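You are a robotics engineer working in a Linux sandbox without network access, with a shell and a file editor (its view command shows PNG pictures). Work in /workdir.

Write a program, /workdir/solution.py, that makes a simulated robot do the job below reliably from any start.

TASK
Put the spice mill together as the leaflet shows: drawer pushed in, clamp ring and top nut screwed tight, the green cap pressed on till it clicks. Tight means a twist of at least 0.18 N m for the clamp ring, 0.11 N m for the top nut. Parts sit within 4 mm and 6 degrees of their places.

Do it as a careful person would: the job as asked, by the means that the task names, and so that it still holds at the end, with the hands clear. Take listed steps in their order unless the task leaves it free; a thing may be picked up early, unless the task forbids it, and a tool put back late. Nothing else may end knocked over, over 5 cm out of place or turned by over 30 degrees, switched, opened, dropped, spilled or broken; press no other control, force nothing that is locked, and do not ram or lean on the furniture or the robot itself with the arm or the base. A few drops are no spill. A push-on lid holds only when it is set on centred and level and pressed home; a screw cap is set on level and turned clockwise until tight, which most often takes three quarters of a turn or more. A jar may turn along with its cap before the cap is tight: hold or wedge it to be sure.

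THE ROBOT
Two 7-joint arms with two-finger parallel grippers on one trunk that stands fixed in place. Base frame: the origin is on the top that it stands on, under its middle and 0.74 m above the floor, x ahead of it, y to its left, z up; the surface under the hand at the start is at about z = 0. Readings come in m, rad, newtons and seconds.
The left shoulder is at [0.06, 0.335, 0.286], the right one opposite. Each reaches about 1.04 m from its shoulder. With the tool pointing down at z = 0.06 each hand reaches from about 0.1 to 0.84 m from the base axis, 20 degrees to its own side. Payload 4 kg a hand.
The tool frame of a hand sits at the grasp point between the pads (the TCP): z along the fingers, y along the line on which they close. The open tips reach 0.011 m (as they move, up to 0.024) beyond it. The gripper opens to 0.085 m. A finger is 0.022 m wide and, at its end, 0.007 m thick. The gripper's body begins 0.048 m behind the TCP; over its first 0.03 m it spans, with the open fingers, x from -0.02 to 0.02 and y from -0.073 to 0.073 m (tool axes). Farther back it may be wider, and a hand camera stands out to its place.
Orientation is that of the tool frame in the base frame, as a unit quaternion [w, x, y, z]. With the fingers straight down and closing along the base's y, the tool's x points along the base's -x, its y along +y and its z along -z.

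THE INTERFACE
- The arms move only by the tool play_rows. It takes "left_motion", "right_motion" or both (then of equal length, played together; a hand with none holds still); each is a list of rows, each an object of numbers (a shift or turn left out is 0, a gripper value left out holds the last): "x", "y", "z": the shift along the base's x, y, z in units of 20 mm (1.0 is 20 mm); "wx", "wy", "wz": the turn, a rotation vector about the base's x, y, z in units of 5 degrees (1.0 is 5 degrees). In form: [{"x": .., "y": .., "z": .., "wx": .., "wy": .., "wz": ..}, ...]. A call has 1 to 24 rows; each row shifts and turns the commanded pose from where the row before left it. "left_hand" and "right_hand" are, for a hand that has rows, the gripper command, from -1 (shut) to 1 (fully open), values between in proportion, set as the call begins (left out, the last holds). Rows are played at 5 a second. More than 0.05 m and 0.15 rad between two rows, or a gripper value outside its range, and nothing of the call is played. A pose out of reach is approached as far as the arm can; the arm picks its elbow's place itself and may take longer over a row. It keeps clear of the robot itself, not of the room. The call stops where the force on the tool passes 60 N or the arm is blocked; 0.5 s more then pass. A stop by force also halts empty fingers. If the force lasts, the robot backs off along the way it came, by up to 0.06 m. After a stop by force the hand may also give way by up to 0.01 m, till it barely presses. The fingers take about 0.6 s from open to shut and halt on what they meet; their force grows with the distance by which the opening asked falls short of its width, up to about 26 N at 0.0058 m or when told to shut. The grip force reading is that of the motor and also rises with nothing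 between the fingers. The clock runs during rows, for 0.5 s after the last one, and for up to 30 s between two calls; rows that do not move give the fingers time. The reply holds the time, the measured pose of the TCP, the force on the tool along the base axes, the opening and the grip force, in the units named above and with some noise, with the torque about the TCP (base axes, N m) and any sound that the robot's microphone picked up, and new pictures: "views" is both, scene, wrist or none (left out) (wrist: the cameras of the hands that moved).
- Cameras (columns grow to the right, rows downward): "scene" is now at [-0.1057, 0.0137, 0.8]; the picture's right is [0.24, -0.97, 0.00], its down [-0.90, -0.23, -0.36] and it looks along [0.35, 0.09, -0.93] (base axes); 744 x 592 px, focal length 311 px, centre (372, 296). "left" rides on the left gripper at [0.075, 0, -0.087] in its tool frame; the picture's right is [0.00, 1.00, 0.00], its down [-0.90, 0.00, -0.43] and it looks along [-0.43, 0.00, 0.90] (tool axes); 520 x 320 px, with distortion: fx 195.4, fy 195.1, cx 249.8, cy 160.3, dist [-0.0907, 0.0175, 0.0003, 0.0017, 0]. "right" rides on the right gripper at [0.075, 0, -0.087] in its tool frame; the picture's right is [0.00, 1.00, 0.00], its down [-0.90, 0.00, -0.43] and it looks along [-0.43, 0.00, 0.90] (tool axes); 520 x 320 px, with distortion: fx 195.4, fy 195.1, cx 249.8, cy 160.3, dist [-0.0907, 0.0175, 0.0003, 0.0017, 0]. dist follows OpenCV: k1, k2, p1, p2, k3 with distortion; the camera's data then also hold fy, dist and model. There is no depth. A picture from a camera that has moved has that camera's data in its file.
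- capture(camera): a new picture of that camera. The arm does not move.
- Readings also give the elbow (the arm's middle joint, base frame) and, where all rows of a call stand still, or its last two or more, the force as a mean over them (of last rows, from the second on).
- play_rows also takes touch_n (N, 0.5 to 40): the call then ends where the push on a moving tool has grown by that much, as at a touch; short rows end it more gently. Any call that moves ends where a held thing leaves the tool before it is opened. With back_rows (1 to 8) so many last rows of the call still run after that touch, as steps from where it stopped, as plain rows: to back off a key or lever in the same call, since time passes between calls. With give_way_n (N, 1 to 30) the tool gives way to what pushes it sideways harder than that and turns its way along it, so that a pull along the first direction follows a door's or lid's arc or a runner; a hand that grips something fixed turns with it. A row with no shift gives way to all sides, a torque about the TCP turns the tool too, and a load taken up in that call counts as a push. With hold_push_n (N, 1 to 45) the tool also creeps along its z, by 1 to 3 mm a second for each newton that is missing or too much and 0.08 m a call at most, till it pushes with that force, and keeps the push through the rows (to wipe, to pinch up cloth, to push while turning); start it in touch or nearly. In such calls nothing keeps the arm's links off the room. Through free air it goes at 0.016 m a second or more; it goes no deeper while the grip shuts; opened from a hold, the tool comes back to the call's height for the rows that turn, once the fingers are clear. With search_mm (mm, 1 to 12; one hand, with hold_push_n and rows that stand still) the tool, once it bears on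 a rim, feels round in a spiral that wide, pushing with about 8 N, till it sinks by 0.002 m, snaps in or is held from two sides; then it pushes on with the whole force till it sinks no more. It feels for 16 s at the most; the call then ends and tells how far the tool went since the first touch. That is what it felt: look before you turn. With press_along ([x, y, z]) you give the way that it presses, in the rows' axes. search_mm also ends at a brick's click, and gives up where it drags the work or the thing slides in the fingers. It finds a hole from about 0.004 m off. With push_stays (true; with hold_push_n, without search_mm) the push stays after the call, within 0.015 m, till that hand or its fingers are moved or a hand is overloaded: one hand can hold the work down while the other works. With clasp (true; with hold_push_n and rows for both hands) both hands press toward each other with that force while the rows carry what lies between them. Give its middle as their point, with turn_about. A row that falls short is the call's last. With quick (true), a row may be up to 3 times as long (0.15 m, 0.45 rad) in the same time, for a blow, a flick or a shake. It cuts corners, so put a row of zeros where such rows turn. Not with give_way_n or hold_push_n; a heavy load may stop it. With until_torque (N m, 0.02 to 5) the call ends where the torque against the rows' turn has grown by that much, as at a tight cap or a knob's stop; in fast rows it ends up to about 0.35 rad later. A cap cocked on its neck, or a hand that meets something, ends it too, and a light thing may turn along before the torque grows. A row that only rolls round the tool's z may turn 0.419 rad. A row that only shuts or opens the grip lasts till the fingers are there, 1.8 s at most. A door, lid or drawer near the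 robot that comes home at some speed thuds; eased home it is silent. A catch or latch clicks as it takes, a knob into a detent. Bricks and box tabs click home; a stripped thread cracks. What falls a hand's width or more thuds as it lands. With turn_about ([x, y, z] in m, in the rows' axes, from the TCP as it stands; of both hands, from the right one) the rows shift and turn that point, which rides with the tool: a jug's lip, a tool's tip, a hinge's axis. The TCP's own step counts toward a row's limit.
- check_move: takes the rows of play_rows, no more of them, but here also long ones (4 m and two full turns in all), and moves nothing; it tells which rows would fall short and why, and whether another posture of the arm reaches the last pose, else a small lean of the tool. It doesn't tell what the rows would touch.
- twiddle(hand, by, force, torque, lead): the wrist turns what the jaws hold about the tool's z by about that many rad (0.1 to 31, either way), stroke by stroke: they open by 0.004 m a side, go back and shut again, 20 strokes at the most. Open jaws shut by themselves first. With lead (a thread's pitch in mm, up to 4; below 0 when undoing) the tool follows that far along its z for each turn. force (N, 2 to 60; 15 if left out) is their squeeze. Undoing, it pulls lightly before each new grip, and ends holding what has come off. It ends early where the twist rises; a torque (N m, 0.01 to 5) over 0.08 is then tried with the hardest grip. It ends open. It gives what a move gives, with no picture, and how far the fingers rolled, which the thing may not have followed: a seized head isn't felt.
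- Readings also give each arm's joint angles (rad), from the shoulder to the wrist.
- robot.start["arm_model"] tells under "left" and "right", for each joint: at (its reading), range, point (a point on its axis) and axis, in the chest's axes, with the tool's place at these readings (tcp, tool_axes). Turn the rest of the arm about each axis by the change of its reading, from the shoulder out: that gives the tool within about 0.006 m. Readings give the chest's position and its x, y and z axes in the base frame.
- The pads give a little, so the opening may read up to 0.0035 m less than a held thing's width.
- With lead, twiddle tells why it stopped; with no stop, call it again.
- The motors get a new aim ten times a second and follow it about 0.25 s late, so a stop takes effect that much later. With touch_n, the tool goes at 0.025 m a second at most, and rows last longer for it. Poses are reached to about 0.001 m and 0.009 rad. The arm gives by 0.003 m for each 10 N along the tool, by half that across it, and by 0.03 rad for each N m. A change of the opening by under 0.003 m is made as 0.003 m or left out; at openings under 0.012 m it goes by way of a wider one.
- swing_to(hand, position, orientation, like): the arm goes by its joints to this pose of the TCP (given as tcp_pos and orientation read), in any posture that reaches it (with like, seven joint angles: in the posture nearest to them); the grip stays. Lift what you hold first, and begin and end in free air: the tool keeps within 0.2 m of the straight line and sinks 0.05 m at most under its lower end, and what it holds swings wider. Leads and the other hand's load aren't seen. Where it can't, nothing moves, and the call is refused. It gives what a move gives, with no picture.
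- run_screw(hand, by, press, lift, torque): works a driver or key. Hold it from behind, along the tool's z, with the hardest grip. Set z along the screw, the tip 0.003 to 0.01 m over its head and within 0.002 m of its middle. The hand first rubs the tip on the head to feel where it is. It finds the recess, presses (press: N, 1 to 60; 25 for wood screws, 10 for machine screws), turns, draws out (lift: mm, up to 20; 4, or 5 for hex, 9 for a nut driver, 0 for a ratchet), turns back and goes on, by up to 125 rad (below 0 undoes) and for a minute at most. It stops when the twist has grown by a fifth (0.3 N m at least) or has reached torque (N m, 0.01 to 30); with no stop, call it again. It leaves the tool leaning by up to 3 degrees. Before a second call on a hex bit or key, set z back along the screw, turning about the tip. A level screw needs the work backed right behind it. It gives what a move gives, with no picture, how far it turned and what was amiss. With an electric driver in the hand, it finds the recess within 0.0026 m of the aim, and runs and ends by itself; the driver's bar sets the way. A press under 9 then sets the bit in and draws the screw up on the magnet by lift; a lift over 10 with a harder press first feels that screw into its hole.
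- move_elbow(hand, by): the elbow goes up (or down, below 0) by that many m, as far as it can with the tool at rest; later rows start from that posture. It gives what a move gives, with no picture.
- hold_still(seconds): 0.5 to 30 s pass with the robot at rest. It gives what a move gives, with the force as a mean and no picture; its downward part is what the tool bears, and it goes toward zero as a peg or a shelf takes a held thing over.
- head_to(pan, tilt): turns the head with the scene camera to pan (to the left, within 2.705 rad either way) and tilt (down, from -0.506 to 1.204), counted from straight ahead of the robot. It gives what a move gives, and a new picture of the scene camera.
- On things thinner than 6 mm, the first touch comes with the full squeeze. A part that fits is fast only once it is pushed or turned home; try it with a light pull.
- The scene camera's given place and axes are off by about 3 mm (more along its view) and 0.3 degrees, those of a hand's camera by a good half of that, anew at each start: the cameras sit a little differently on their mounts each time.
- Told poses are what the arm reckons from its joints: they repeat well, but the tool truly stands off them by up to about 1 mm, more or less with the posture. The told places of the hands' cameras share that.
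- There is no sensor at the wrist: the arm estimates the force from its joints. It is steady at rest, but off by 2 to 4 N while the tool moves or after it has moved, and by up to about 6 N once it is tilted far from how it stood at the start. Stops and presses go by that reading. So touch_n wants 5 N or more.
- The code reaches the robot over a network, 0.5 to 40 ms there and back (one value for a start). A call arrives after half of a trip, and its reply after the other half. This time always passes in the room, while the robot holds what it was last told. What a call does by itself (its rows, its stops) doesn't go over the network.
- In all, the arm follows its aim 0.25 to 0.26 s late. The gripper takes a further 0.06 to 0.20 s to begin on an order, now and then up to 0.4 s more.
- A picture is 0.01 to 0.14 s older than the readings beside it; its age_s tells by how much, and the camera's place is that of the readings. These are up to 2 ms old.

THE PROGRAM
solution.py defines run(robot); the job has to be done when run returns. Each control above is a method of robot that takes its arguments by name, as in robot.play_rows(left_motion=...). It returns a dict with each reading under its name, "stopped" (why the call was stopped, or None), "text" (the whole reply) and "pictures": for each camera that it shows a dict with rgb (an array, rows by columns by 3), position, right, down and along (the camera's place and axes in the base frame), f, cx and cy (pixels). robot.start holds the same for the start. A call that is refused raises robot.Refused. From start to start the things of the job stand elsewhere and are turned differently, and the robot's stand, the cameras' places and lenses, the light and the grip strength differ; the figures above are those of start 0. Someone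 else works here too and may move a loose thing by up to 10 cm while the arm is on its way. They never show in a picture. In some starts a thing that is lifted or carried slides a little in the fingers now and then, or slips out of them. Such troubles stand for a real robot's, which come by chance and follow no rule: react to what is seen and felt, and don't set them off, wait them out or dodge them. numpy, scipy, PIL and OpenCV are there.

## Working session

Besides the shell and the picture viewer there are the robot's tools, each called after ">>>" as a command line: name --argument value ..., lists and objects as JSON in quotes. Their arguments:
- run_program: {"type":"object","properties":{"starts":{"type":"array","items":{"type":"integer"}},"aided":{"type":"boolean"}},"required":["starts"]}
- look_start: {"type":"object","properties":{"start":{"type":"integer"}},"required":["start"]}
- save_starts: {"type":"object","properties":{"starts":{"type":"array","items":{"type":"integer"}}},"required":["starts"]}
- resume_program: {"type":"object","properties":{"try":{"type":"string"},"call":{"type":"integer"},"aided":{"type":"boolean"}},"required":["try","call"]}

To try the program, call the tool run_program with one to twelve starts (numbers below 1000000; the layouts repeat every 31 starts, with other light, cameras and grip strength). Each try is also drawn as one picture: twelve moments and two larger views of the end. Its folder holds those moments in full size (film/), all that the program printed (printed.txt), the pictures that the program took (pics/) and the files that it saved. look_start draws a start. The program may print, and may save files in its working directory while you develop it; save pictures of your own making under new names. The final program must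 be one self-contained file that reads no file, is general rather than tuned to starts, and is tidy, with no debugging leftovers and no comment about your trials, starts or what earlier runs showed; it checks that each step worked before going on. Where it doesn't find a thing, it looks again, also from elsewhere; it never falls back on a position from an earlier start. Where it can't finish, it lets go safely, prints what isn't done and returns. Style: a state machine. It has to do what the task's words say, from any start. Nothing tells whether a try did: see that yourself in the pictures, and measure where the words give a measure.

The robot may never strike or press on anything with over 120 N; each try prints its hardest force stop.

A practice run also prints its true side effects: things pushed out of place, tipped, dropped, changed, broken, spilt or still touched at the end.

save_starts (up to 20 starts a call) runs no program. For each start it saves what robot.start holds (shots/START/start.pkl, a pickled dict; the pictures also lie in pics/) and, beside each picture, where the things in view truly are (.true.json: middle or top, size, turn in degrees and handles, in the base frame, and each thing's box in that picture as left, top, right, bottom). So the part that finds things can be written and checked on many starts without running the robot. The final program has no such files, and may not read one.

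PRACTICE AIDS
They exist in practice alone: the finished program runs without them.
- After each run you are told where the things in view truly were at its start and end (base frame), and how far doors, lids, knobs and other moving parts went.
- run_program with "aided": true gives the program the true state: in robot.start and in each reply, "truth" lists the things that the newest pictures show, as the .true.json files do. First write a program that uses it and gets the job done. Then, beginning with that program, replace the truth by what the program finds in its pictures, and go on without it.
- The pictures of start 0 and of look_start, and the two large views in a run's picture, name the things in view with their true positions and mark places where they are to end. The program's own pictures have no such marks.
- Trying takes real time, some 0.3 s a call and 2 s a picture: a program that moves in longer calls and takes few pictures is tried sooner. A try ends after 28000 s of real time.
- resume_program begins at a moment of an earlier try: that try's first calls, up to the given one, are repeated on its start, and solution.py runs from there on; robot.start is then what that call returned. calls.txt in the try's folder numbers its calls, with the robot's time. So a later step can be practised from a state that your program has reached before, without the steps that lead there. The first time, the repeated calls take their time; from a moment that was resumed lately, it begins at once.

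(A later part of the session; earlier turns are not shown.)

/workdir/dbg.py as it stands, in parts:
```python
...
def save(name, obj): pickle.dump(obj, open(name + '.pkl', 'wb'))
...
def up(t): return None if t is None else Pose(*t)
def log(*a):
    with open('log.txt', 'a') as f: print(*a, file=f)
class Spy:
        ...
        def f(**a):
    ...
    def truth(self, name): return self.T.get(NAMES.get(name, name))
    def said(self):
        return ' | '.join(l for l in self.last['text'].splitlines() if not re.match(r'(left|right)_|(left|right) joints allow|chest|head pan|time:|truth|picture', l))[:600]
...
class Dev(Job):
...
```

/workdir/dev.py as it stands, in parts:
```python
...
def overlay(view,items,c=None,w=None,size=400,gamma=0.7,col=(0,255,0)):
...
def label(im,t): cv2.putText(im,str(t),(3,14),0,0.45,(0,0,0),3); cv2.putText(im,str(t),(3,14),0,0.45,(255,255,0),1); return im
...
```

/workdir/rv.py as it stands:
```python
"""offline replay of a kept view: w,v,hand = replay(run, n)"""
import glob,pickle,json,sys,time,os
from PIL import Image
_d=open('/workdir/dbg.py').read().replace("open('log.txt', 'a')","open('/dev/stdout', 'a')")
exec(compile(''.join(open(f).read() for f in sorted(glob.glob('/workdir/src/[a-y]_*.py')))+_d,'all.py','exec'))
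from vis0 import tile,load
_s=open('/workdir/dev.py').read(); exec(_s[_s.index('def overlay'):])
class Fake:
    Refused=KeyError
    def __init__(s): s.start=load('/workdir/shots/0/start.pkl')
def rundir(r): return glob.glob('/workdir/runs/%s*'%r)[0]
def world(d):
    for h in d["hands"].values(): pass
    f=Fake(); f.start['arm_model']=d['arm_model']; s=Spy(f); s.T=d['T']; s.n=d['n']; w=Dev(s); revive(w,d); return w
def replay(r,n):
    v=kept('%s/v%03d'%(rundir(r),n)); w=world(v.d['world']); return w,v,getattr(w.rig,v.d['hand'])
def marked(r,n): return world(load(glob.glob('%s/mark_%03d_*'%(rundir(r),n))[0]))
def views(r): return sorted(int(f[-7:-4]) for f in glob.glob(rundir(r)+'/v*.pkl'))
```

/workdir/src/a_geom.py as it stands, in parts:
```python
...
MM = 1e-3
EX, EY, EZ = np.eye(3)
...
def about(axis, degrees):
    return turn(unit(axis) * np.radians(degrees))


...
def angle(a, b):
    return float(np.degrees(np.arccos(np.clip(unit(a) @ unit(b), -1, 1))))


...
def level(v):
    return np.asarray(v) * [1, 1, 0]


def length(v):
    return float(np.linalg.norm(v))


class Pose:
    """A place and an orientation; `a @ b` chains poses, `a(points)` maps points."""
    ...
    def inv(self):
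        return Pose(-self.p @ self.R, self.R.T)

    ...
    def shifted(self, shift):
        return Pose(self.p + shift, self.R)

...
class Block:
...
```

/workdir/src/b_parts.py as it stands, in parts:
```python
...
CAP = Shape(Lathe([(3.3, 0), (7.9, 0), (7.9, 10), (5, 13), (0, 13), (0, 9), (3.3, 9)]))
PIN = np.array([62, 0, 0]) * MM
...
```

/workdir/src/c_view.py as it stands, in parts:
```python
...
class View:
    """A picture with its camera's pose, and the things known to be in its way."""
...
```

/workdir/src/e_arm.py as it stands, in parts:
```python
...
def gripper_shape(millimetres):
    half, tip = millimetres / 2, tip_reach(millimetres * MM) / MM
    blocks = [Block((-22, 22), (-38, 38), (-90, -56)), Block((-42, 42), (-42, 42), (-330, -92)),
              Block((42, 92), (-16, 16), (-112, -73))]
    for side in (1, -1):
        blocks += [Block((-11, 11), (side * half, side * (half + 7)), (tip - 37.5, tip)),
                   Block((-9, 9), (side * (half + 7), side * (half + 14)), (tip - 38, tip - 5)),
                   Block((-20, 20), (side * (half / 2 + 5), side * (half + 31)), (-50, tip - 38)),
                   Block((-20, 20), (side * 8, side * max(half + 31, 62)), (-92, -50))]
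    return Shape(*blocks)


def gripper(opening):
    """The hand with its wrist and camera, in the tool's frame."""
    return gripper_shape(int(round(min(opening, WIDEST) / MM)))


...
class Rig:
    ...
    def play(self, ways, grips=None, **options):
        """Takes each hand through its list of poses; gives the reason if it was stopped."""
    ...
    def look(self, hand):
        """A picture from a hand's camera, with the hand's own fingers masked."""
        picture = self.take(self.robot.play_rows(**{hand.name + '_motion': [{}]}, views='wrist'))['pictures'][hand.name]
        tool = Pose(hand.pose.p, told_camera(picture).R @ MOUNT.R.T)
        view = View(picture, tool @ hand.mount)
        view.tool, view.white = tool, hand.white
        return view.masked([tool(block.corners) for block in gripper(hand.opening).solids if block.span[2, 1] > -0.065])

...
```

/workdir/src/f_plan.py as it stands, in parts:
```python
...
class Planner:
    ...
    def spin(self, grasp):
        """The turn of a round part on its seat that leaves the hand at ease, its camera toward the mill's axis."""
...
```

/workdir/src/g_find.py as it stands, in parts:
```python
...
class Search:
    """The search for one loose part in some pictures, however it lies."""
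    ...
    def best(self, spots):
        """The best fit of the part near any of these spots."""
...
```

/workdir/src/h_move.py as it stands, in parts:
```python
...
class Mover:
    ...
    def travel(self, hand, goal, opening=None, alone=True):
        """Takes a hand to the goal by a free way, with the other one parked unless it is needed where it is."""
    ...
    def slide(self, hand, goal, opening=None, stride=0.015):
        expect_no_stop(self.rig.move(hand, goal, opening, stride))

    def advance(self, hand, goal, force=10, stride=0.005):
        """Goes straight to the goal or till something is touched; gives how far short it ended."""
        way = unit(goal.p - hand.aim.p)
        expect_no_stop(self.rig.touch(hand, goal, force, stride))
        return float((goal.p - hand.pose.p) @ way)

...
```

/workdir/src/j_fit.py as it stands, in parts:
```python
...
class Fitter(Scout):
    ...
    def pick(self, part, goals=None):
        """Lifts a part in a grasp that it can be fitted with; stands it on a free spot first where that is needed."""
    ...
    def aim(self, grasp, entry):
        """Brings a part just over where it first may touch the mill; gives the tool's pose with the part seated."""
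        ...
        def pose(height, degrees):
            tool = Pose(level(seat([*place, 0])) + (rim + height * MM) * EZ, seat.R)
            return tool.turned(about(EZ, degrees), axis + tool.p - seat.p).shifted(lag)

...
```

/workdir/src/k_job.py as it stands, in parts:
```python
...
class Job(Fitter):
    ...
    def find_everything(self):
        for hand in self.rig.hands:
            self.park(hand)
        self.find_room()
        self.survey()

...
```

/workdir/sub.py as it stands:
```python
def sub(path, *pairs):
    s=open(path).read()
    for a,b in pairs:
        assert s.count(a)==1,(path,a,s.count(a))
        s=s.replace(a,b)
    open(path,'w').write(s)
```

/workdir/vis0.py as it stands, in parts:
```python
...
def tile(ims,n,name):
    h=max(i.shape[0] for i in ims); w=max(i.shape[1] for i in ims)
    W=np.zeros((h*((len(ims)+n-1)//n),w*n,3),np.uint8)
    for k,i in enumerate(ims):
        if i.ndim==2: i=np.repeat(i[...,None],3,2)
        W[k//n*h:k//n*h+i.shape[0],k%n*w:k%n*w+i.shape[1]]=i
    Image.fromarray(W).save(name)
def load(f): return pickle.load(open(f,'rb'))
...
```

View /workdir/pics/a.png

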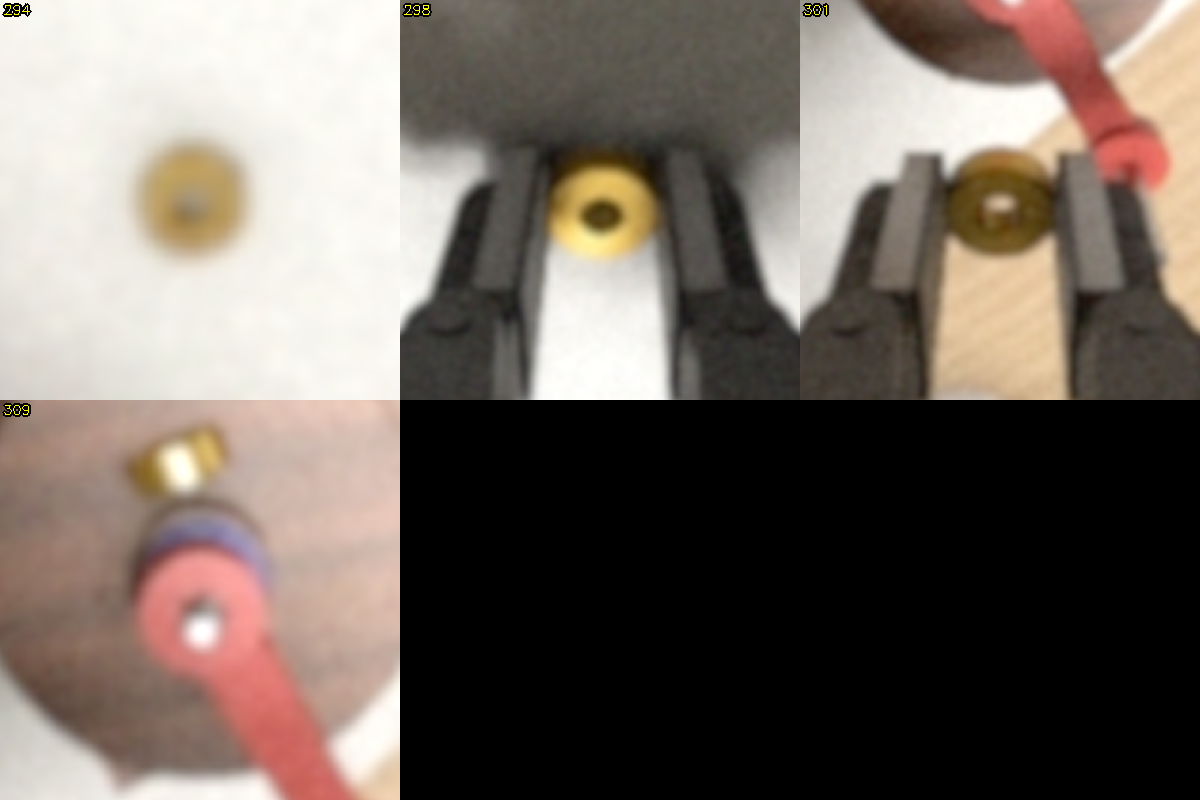

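View /workdir/runs/030_start41/film.png

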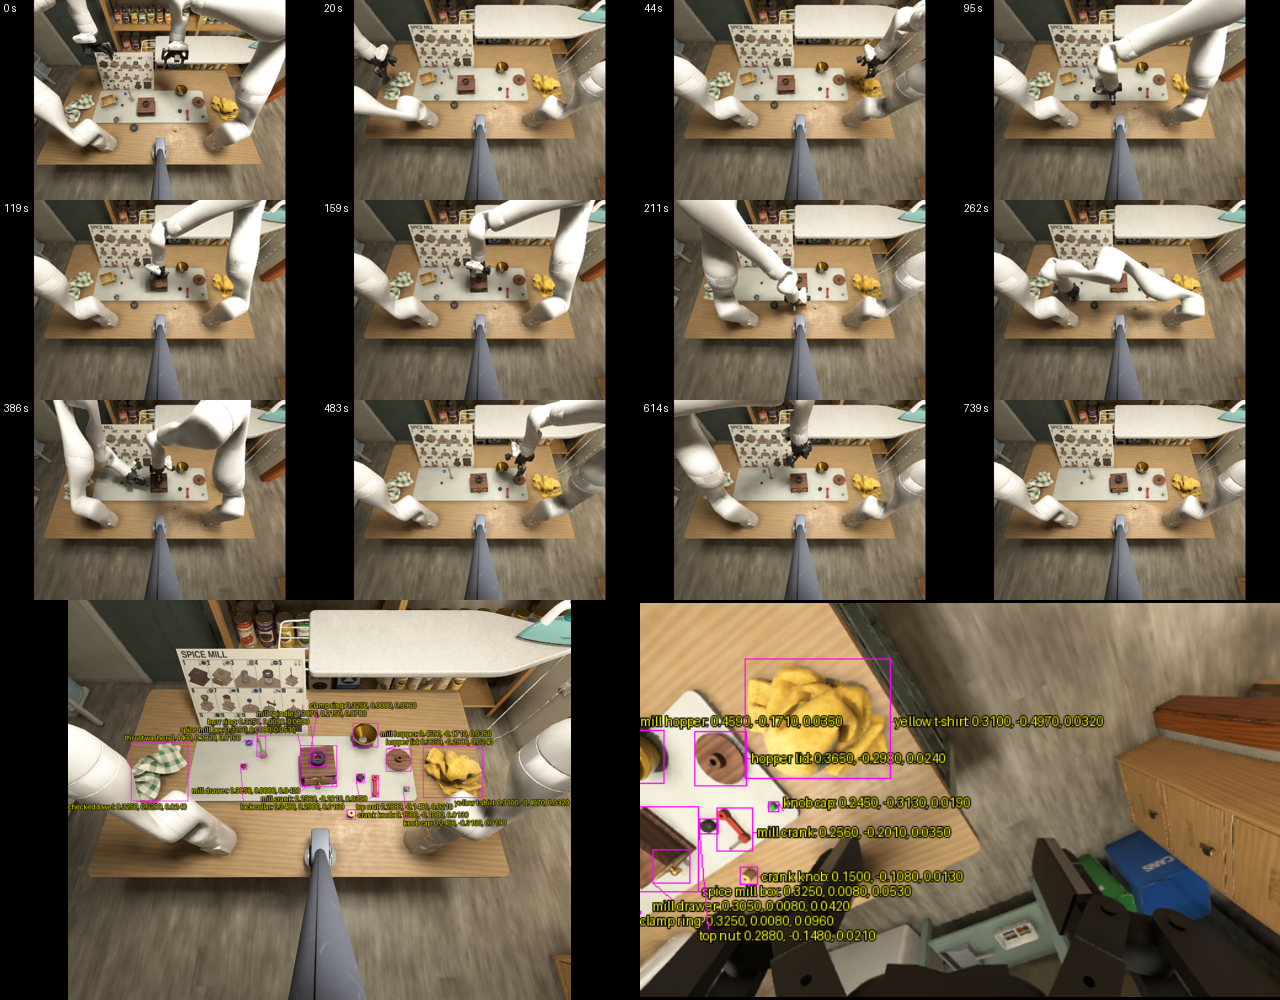

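```bash
cd /workdir; ls runs/030_start41/pics | head -5; ls runs/030_start41/pics | grep scene; python3 - <<'E'
from PIL import Image
a=Image.open('runs/030_start41/film/08_386s.png'); print(a.size)
b=Image.open('runs/030_start41/film/00_0s.png')
c=Image.open('runs/030_start5/film/06_430s.png')
d=Image.open('runs/030_start5/film/10_1177s.png')
W=Image.new('RGB',(1400,1000))
W.paste(a.crop((130,90,410,290)).resize((700,500),Image.BICUBIC),(0,0))
W.paste(b.crop((250,40,530,240)).resize((700,500),Image.BICUBIC),(700,0))
W.paste(c.crop((280,90,560,290)).resize((700,500),Image.BICUBIC),(0,500))
W.paste(d.crop((200,90,480,290)).resize((700,500),Image.BICUBIC),(700,500))
W.save('pics/a.png')
E
```

```text
000_left.json
000_left.png
000_right.json
000_right.png
000_scene.json
000_scene.json
000_scene.png
007_scene.json
007_scene.png
(640, 400)
```

View /workdir/pics/a.png

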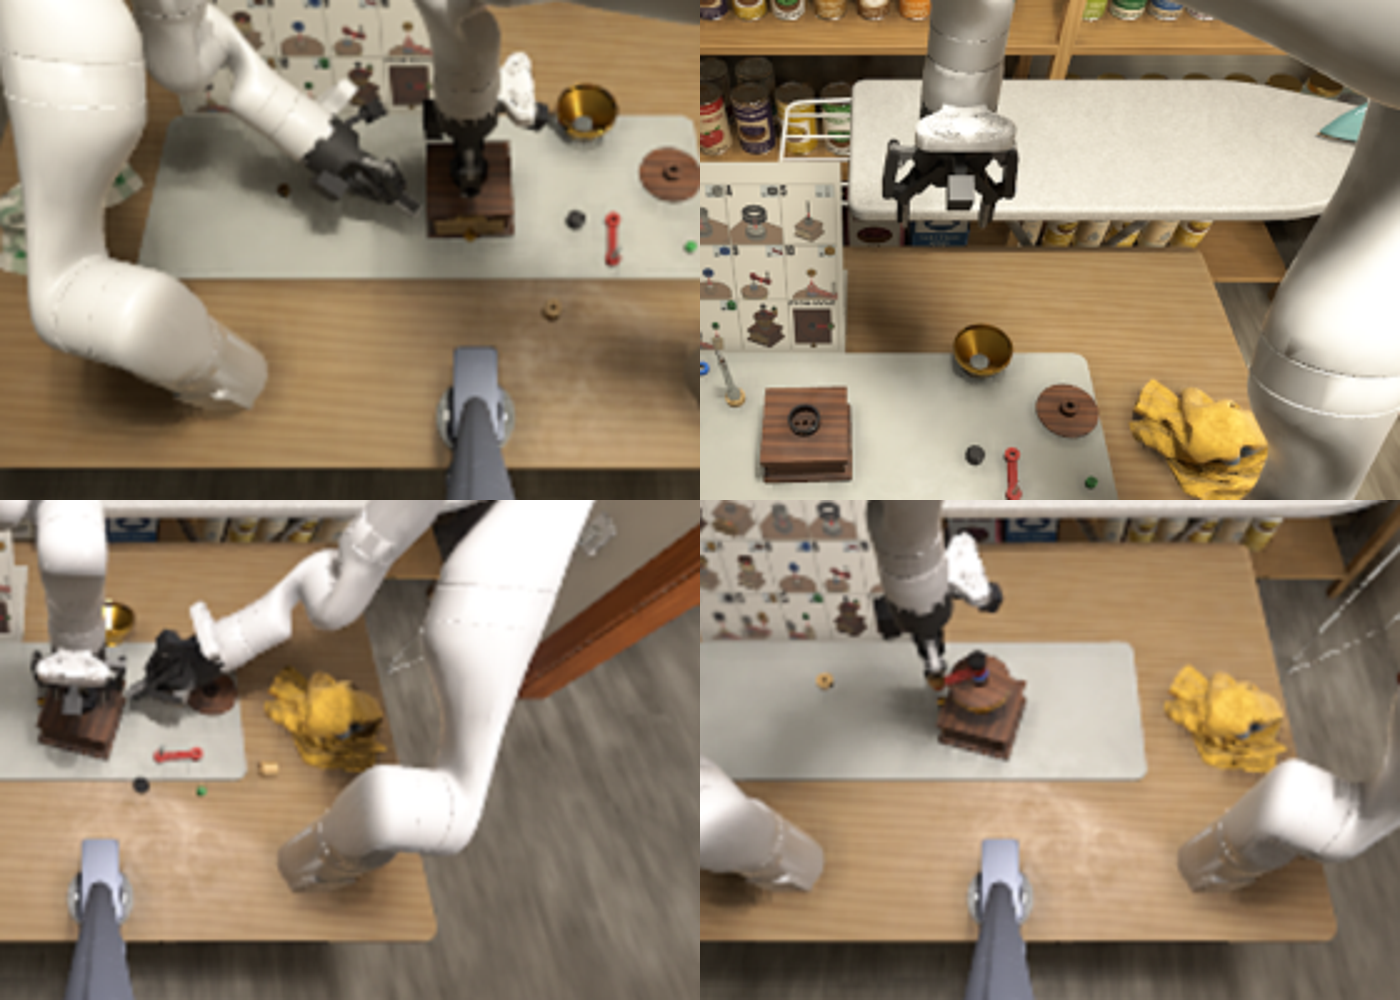

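```bash
cd /workdir; ./mk dev "
def run(r):
    w=Dev(Spy(r)); rig=w.rig; h=rig.left
    w.park(rig.right); rig.overview(0)
    eye=told_camera(rig.reply['pictures']['scene']).p
    p=np.array([0.42,-0.1,0.25]); z=unit([0.25,-1,-0.1])
    for k,roll in enumerate((0,90,-90)):
        R=h.unrolled(p,z)@about(EZ,roll)
        rig.swing(h,Pose(p,R))
        o=r.head_to(pan=0.0,tilt=0.85); rig.take(o)
        save('hand%d'%k,dict(pic=o['pictures']['scene'],pose=pp(h.pose),opening=h.opening))
"
```

```text
(no output)
```

>>> run_program --starts '[10]' --aided true

```text
start 10: the program ran to its end; ended at 37 s after 9 calls; force stops 0; side effects: none; picture: runs/031_start10/film.png
truly, at the start (base frame, m): spice mill box middle [0.311, 0.1, 0.053], turned 92.0 degrees; mill drawer middle [0.375, 0.387, 0.032], turned 22.0 degrees; burr ring middle [0.22, 0.309, 0.023], turned 34.0 degrees; mill spindle middle [0.39, 0.22, 0.078], turned -90.0 degrees; mill hopper middle [0.459, -0.171, 0.035], turned -78.0 degrees; hopper lid middle [0.365, -0.298, 0.024], turned -90.0 degrees; thrust washer middle [0.446, 0.282, 0.016], turned 127.0 degrees; mill crank middle [0.256, -0.201, 0.035], turned 175.0 degrees; lock collar middle [0.34, 0.29, 0.016], turned -90.0 degrees; crank knob middle [0.15, -0.108, 0.013], turned 73.0 degrees; clamp ring middle [0.165, 0.183, 0.008], turned 162.0 degrees; top nut middle [0.288, -0.148, 0.021], turned -17.0 degrees; knob cap middle [0.245, -0.313, 0.019], turned -169.0 degrees; spice mill leaflet middle [0.58, 0.26, 0.133], turned -90.0 degrees; white work board middle [0.34, 0.07, 0.012], turned -90.0 degrees
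truly, at the end (base frame, m): spice mill box middle [0.311, 0.1, 0.053], turned 92.0 degrees; mill drawer middle [0.375, 0.387, 0.032], turned 22.0 degrees; burr ring middle [0.22, 0.309, 0.023], turned 34.0 degrees; mill spindle middle [0.39, 0.22, 0.078], turned -90.0 degrees; mill hopper middle [0.459, -0.171, 0.035], turned -78.0 degrees; hopper lid middle [0.365, -0.298, 0.024], turned -90.0 degrees; thrust washer middle [0.446, 0.282, 0.016], turned 127.0 degrees; mill crank middle [0.256, -0.201, 0.035], turned 175.0 degrees; lock collar middle [0.34, 0.29, 0.016], turned -90.0 degrees; crank knob middle [0.15, -0.108, 0.013], turned 73.0 degrees; clamp ring middle [0.165, 0.183, 0.008], turned 162.0 degrees; top nut middle [0.288, -0.148, 0.021], turned -17.0 degrees; knob cap middle [0.245, -0.313, 0.019], turned -169.0 degrees; white work board middle [0.34, 0.07, 0.012], turned -90.0 degrees; yellow t-shirt middle [0.31, -0.497, 0.032], its own corners (two of the hem, then the upper outer ends) [[0.315, -0.576, 0.001], [0.306, -0.504, 0.001], [0.409, -0.448, 0.001], [0.234, -0.552, 0.001]], the middle of its top edge [0.333, -0.413, 0.005], 20% lying open; spice mill leaflet middle [0.58, 0.26, 0.133], turned -90.0 degrees
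```

```bash
cd /workdir; cat > t.py <<'E'
from rv import *
ims=[]
for k in range(3):
    d=load('runs/031_start10/hand%d.pkl'%k); v=View(d['pic']); pose=up(d['pose'])
    print(pose.inv(v.camera.p))
    im=overlay(v,[(gripper(d['opening']),pose)],c=pose([0,0,-0.13]),w=0.36,size=700,gamma=0.6)
    ims.append(im)
tile(ims,3,'pics/a.png')
E
python3 t.py
```

```text
[ 0.   0.7 -0.3]
[ 0.7 -0.  -0.3]
[-0.7  0.  -0.3]
```

View /workdir/pics/a.png

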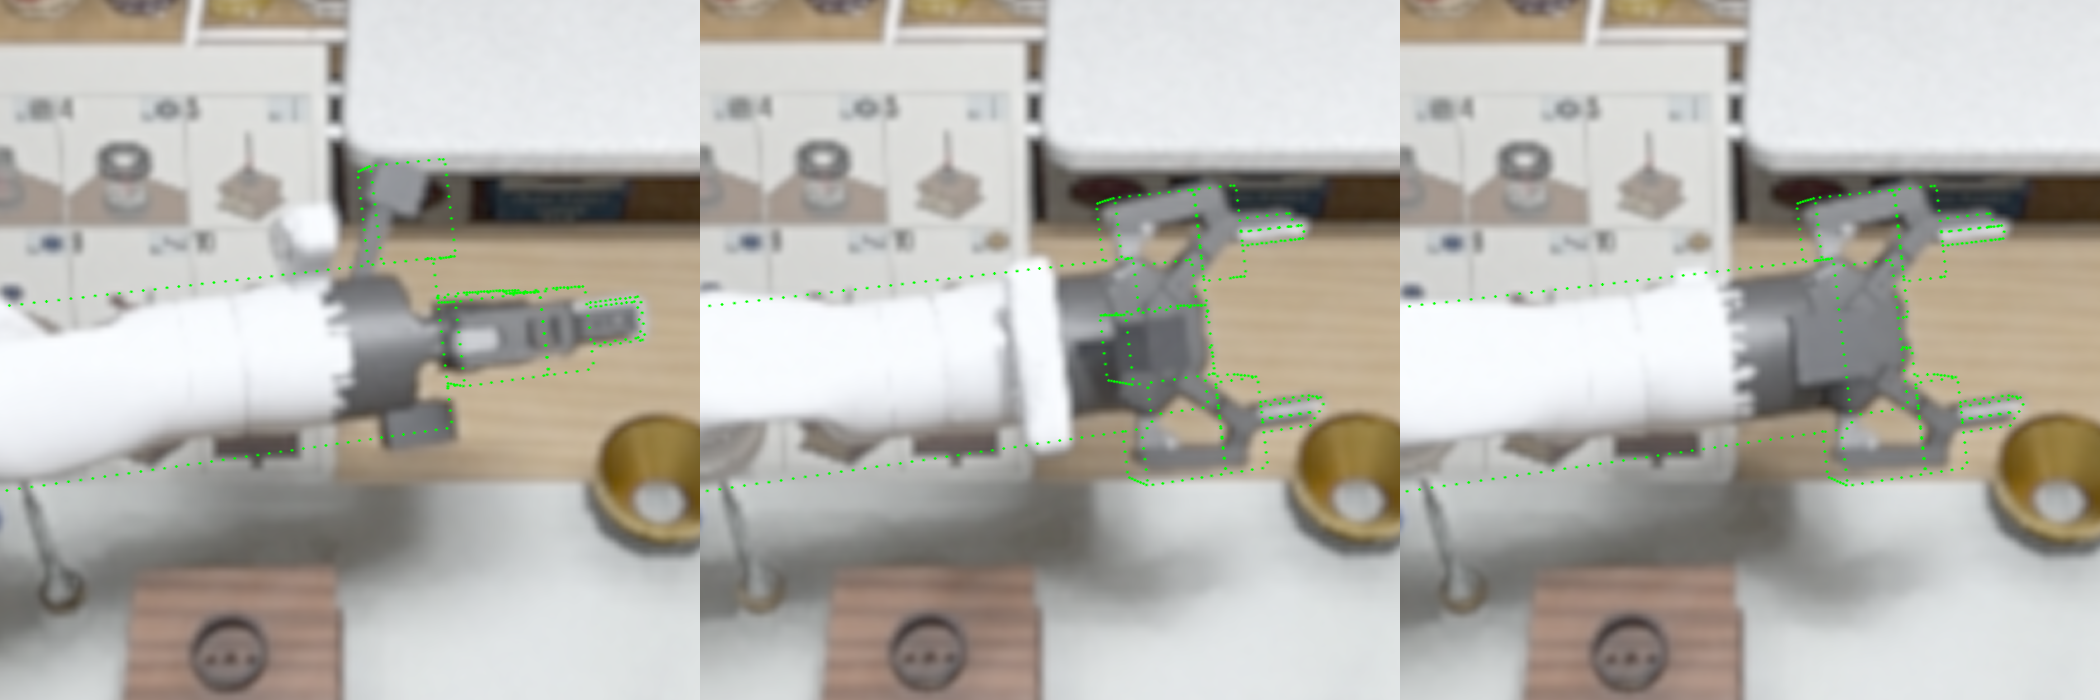

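```bash
cd /workdir; python3 - <<'E'
from sub import sub
sub('src/e_arm.py',("""    blocks = [Block((-22, 22), (-38, 38), (-90, -56)), Block((-42, 42), (-42, 42), (-330, -92)),
              Block((42, 92), (-16, 16), (-112, -73))]
""","""    blocks = [Block((-22, 22), (-38, 38), (-90, -56)), Block((-42, 42), (-42, 42), (-265, -92)),
              Block((42, 92), (-16, 16), (-120, -73)), Block((42, 77), (-49, 49), (-174, -126)),
              Block((-55, -22), (-20, 20), (-126, -82)), Block((-60, 60), (-60, 60), (-350, -265))]
"""))
E
python3 t.py
```

```text
[ 0.   0.7 -0.3]
[ 0.7 -0.  -0.3]
[-0.7  0.  -0.3]
```

View /workdir/pics/a.png

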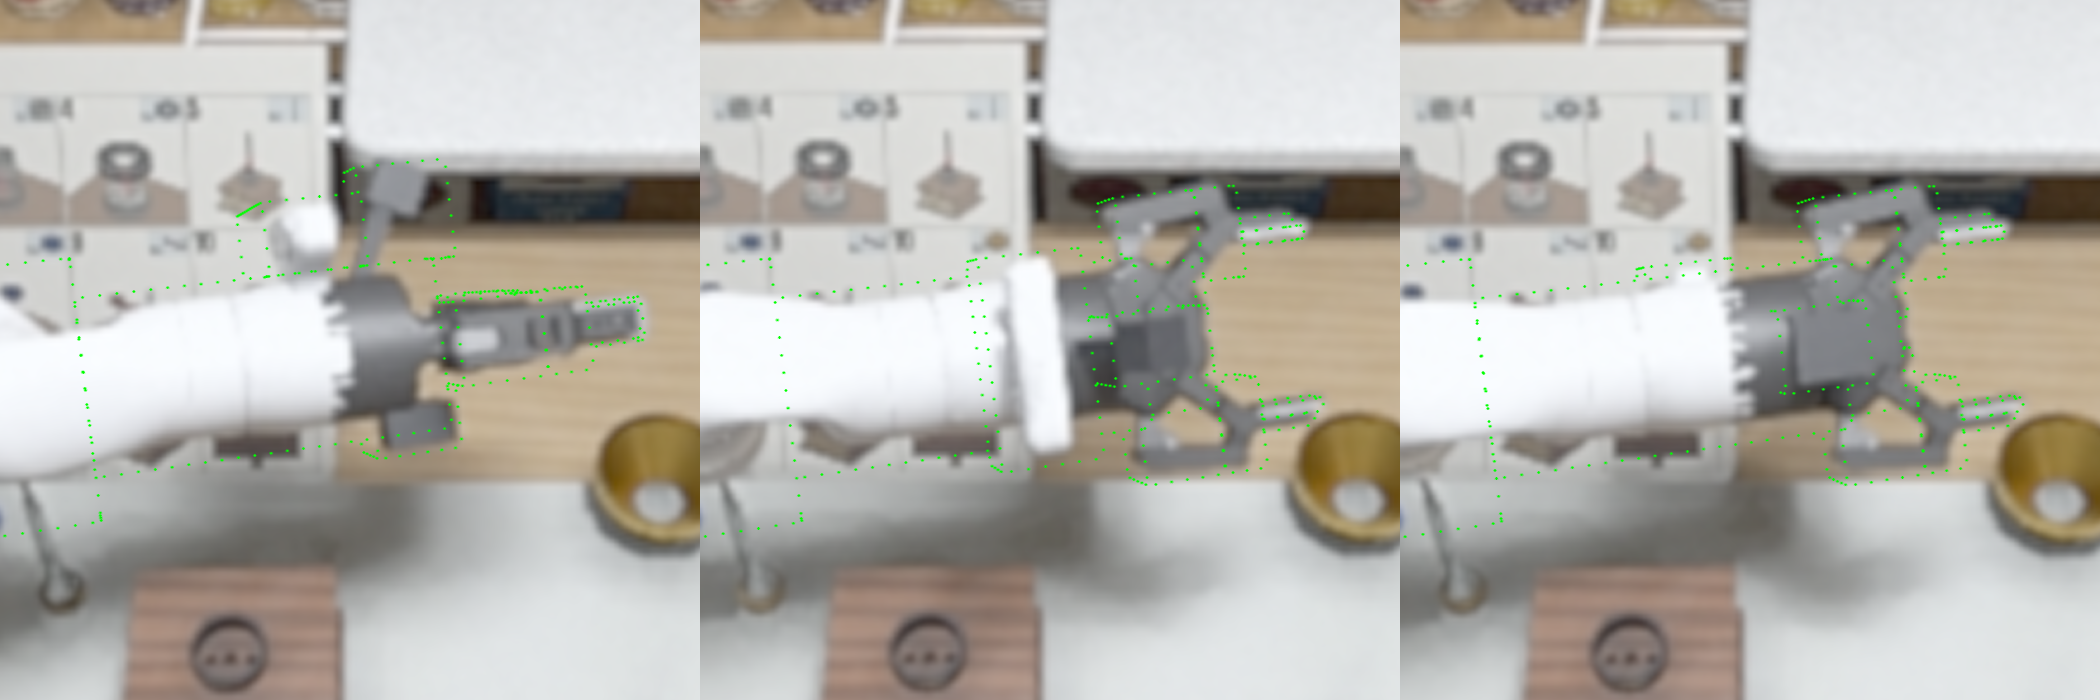

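```bash
cd /workdir; sed -i 's/Block((-60, 60), (-60, 60), (-350, -265))/Block((-52, 52), (-52, 52), (-350, -265))/' src/e_arm.py; cat > t.py <<'E'
from rv import *
ims=[]
for r,ns in (('030_start41',(101,103,153,155,182,184,186,188,192,218,220,222,226)),('030_start5',(162,164))):
  for n in ns:
    w,v,h=replay(r,n)
    p=w.world.parts['spindle']; t=w.s.truth('spindle'); c=np.array(t['centre'])
    pose=Pose([*c[:2],0.0125])
    S=Search(w.world,p,[v]); f=S.best([c])
    a=angle(v.camera.p-c,EZ)
    print(r,n,'angle %.0f dist %.0f'%(a,length(v.camera.p-c)*1e3),'q %.2f'%f.support,(f.pose.p-pose.p)*1e3)
    if n>110: ims.append(label(overlay(v,[],c=c,w=0.16,size=330),'%d %.2f a%d'%(n,f.support,a)))
tile(ims,5,'pics/a.png')
E
python3 t.py
```

```text
Traceback (most recent call last):
  File "/workdir/t.py", line 10, in <module>
    print(r,n,'angle %.0f dist %.0f'%(a,length(v.camera.p-c)*1e3),'q %.2f'%f.support,(f.pose.p-pose.p)*1e3)
                                                                                      ^^^^^^^^
AttributeError: 'NoneType' object has no attribute 'p'
```

View /workdir/pics/a.png

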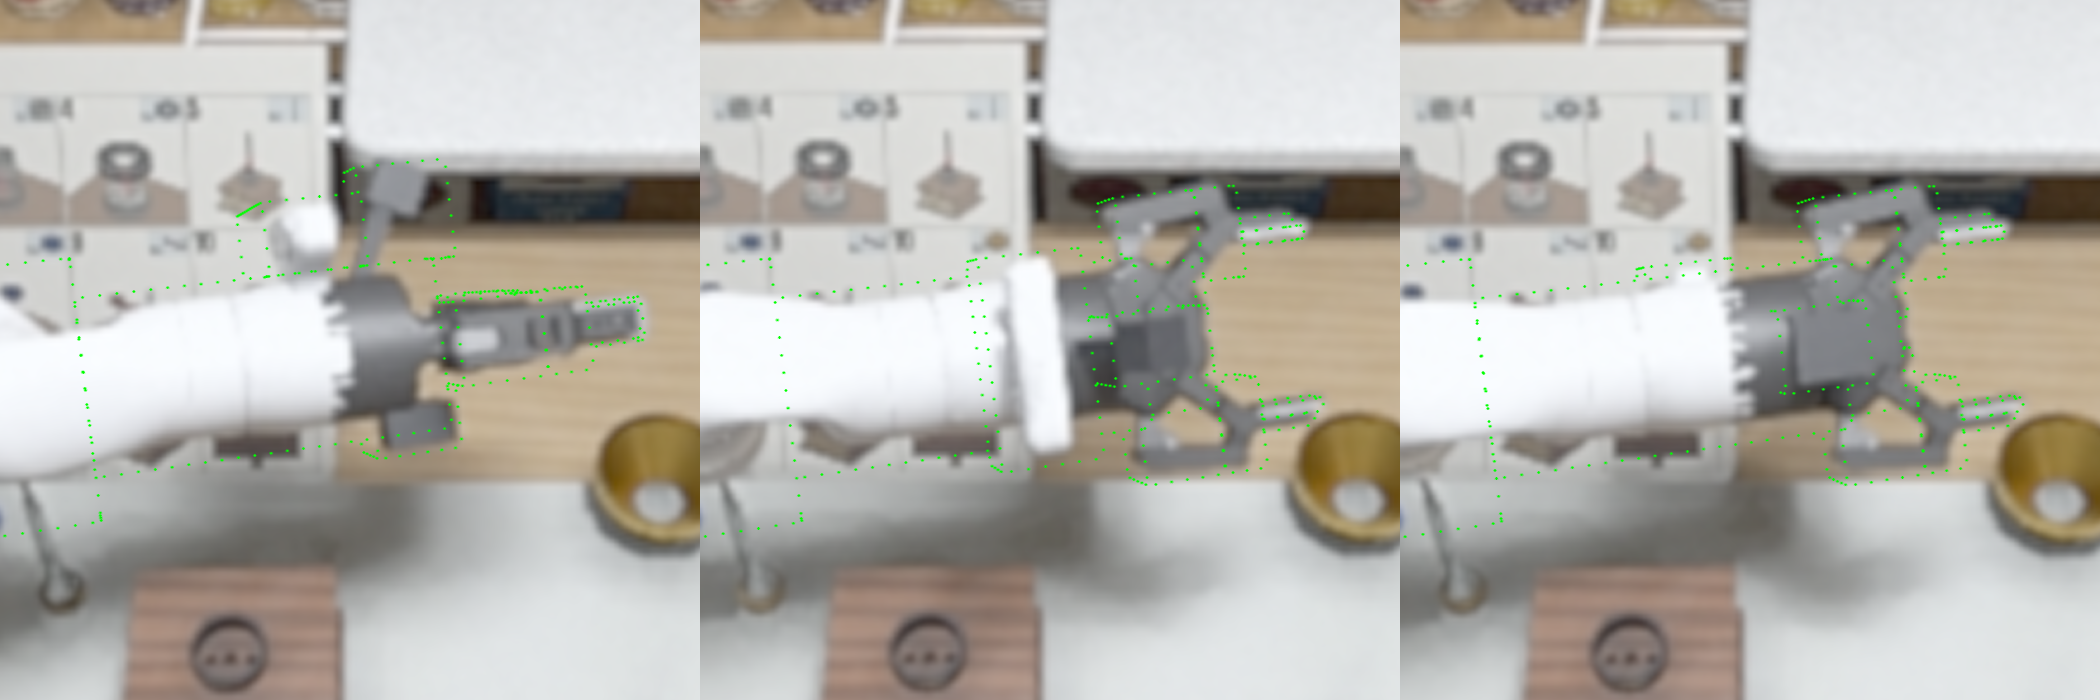

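```bash
cd /workdir; sed -i 's/(101,103,153/(153/' t.py; sed -i "s/(f.pose.p-pose.p)\*1e3)/f.pose and (f.pose.p-pose.p)*1e3, t['tilt'])/" t.py; python3 t.py
```

```text
030_start41 153 angle 2 dist 224 q 0.06 [ 1.9  1.9 -0.5] 5
030_start41 155 angle 23 dist 317 q 0.18 [ 2.  -4.4 -0.5] 5
030_start41 182 angle 11 dist 202 q 0.14 [-2.5 -7.1 -0.5] 5
030_start41 184 angle 18 dist 203 q 0.12 [-2.2 -0.8 -0.5] 5
030_start41 186 angle 3 dist 345 q 0.22 [11.5 11.6 -0.5] 5
030_start41 188 angle 4 dist 223 q 0.15 [ 9.5  9.1 -0.5] 5
030_start41 192 angle 19 dist 327 q 0.34 [ 7.7  3.6 -0.5] 5
030_start41 218 angle 11 dist 204 q 0.11 [-0.2  4.1 -0.5] 5
030_start41 220 angle 6 dist 345 q 0.16 [15.   6.8 -0.5] 5
030_start41 222 angle 7 dist 225 q 0.10 [ 4.4 10.2 -0.5] 5
030_start41 226 angle 30 dist 356 q 0.22 [10.2 -1.4 -0.5] 5
030_start5 162 angle 12 dist 208 q 0.28 [ 2.5  2.6 -0.5] 0
030_start5 164 angle 20 dist 207 q 0.32 [ 0.3 -1.3 -0.5] 0
```

View /workdir/pics/a.png

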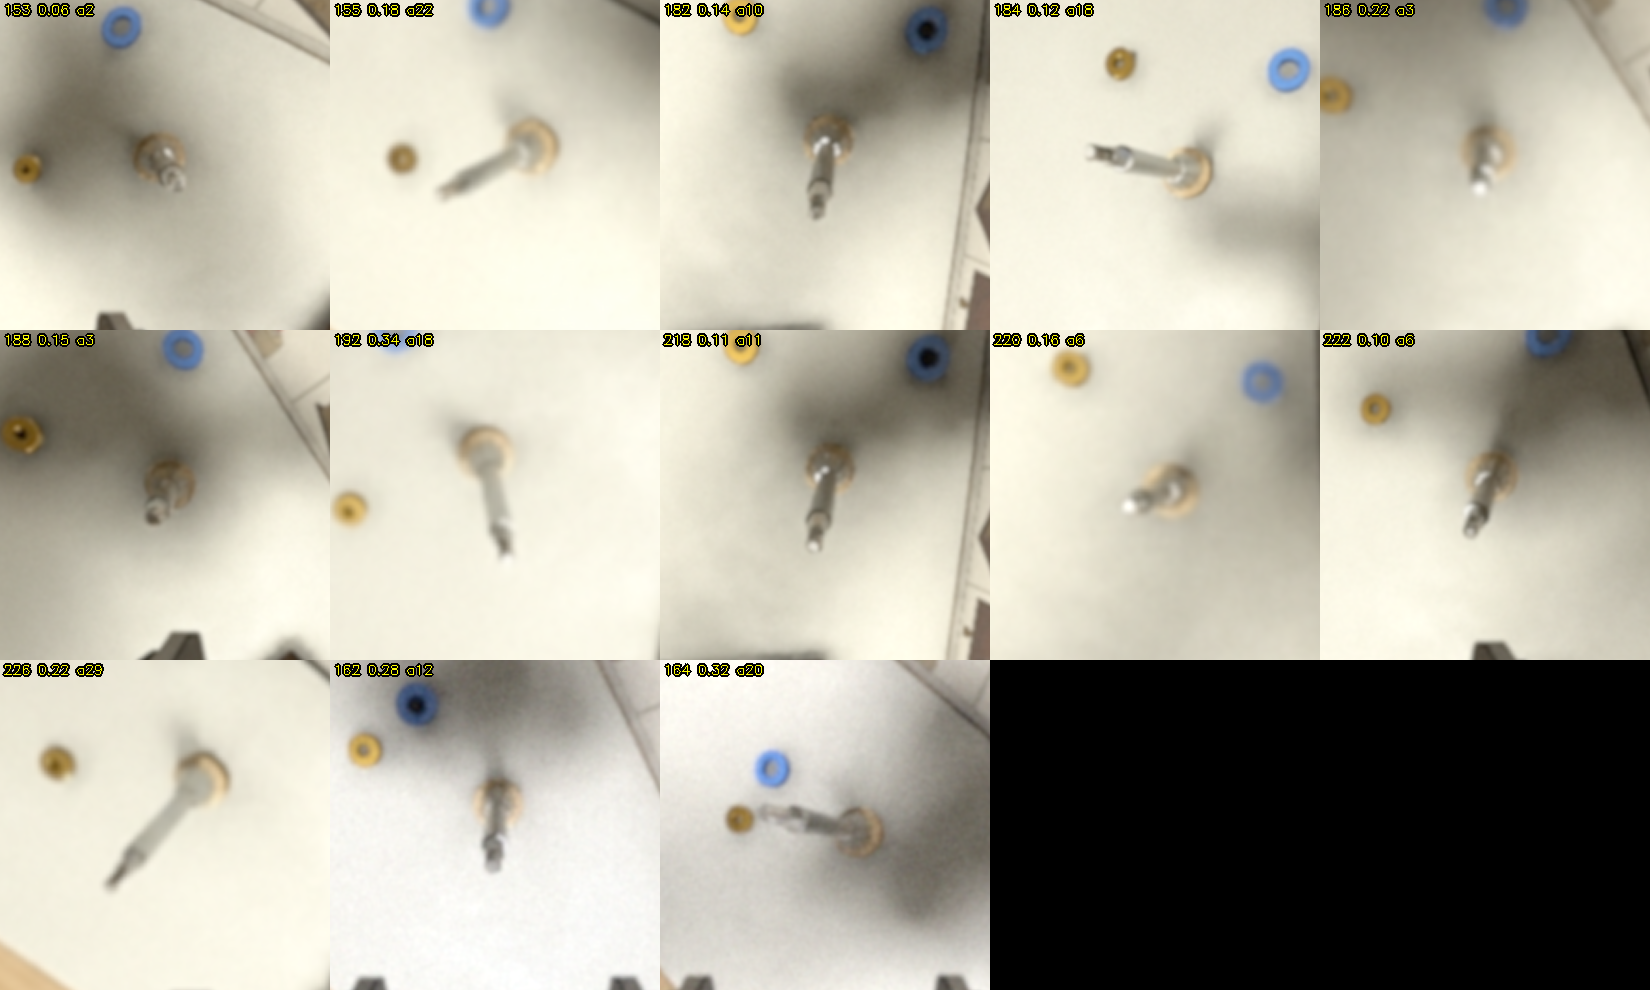

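```bash
cd /workdir; cat > ex7.py <<'E'
def tpose(w,name):
    t=w.s.truth(name); p=w.world.parts[name]; R=about(EZ,t['yaw']); return Pose(np.array(t['centre'])-R@p.shape.middle,R)
def run(r):
    w=Dev(Spy(r)); rig=w.rig; W=w.world
    w.find_everything()
    cap,crank=W.parts['cap'],W.parts['crank']
    g=w.pick(cap); h=g.hand
    crank.pose=tpose(w,'crank'); seat=crank.pose(PIN+0.038*EZ)
    R=w.planner.spin(g)
    tool=g.tool(Pose(seat,R)); w.travel(h,tool.shifted(0.03*EZ)); v=w.look(h)
    off=level(np.array(w.s.truth('cap')['centre'])-(h.pose@g.hold)(CAP.middle)); log('off',off*1e3, w.s.truth('cap'), w.s.truth('crank'))
    crank.pose=tpose(w,'crank'); seat=crank.pose(PIN+0.038*EZ); tool=g.tool(Pose(seat-off,R))
    def dab(x,y,force=5,depth=2,stride=1.5*MM):
        t=tool@Pose([x*MM,y*MM,0]); w.slide(h,Pose([*h.aim.p[:2],t.p[2]+13*MM],t.R)); w.slide(h,t.shifted(13*MM*EZ))
        w.advance(h,t.shifted(depth*MM*EZ),force,stride); l=tool.inv(h.pose.p)*[1e3,1e3,-1e3]
        log('dab',x,y,force,'->',l,'F',h.force,w.s.said()[:60]); return l[2]
    def tell():
        w.look(h); c=w.s.truth('cap'); k=w.s.truth('crank'); log('   cap',c['centre'],c['tilt'],'crank',k['centre'],k['yaw'],k['tilt'])
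    res={}
    for x,y in [(x,0) for x in (-4,-3,-2,-1,0,1,2,3,4)]+[(0,y) for y in (-4,-3,-2,-1,1,2,3,4)]:
        res[x,y]=dab(x,y)
        if x==4 or y==4: tell()
    if crank.pose.p[1]<-0.19:
        for x,y in ((0,3),(3,0),(2,0),(1,0),(0,0)):
            dab(x,y,12,-8,MM); tell()
            if rig.snaps: break
    else:
        t=tool@Pose([2.5*MM,1.5*MM,0]); w.slide(h,Pose([*h.aim.p[:2],t.p[2]+13*MM],t.R)); w.slide(h,t.shifted(11*MM*EZ))
        rig.play({h:[h.aim]*3},hold_push_n=16,search_mm=4); log('search',tool.inv(h.pose.p)*[1e3,1e3,-1e3],w.s.said()); tell()
E
python3 - <<'E'
import json,glob
for s in range(16):
    T={}
    for f in glob.glob('/workdir/shots/%d/pics/*.true.json'%s):
        d=json.load(open(f)); 
        for t in (d if isinstance(d,list) else d.get('things',[])): T[t['name']]=t
    print(s,[(k,T[k]['centre'],T[k]['tilt']) for k in ('mill crank','knob cap','mill spindle') if k in T])
E
```

```text
0 [('mill crank', [0.167, -0.216, 0.023], 0), ('knob cap', [0.167, -0.113, 0.007], 180), ('mill spindle', [0.39, 0.22, 0.078], 0)]
1 [('mill crank', [0.166, -0.347, 0.03], 10), ('knob cap', [0.319, -0.355, 0.019], 0), ('mill spindle', [0.39, 0.02, 0.078], 0)]
2 [('mill crank', [0.215, -0.122, 0.035], 0), ('knob cap', [0.1, -0.105, 0.007], 0), ('mill spindle', [0.34, 0.27, 0.078], 0)]
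3 [('mill crank', [0.253, -0.217, 0.035], 0), ('knob cap', [0.247, -0.288, 0.019], 0), ('mill spindle', [0.39, 0.27, 0.078], 0)]
4 [('mill crank', [0.155, -0.236, 0.023], 0), ('knob cap', [0.135, -0.124, 0.007], 0), ('mill spindle', [0.39, 0.22, 0.078], 0)]
5 [('mill crank', [0.242, -0.133, 0.035], 0), ('knob cap', [0.181, -0.171, 0.007], 0), ('mill spindle', [0.39, 0.32, 0.078], 0)]
6 [('mill crank', [0.24, -0.011, 0.035], 0), ('knob cap', [0.191, -0.245, 0.007], 0), ('mill spindle', [0.39, 0.32, 0.078], 0)]
7 [('mill crank', [0.168, -0.042, 0.03], 10), ('knob cap', [0.222, -0.158, 0.019], 0), ('mill spindle', [0.39, 0.32, 0.078], 0)]
8 [('mill crank', [0.226, -0.129, 0.035], 0), ('knob cap', [0.054, -0.135, 0.007], 0), ('mill spindle', [0.34, 0.22, 0.078], 0)]
9 [('mill crank', [0.181, -0.203, 0.031], 12), ('knob cap', [0.264, -0.264, 0.019], 0), ('mill spindle', [0.39, 0.27, 0.078], 0)]
10 [('mill crank', [0.256, -0.201, 0.035], 0), ('knob cap', [0.245, -0.313, 0.019], 0), ('mill spindle', [0.39, 0.22, 0.078], 0)]
11 [('mill crank', [0.231, -0.016, 0.035], 0), ('knob cap', [0.201, -0.12, 0.019], 0), ('mill spindle', [0.39, 0.32, 0.078], 0)]
12 [('mill crank', [0.205, -0.399, 0.035], 0), ('knob cap', [0.141, -0.207, 0.008], 90), ('mill spindle', [0.34, 0.17, 0.078], 0)]
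13 [('mill crank', [0.201, -0.12, 0.035], 0), ('knob cap', [0.163, -0.216, 0.008], 134), ('mill spindle', [0.39, 0.32, 0.078], 0)]
14 [('mill crank', [0.182, -0.38, 0.023], 0), ('knob cap', [0.203, -0.186, 0.019], 0), ('mill spindle', [0.39, 0.17, 0.078], 0)]
15 [('mill crank', [0.161, -0.297, 0.035], 0), ('knob cap', [0.248, -0.077, 0.019], 0), ('mill spindle', [0.34, 0.27, 0.078], 0)]
```

```bash
cd /workdir; ./mk dev "$(cat ex7.py)"
```

```text
(no output)
```

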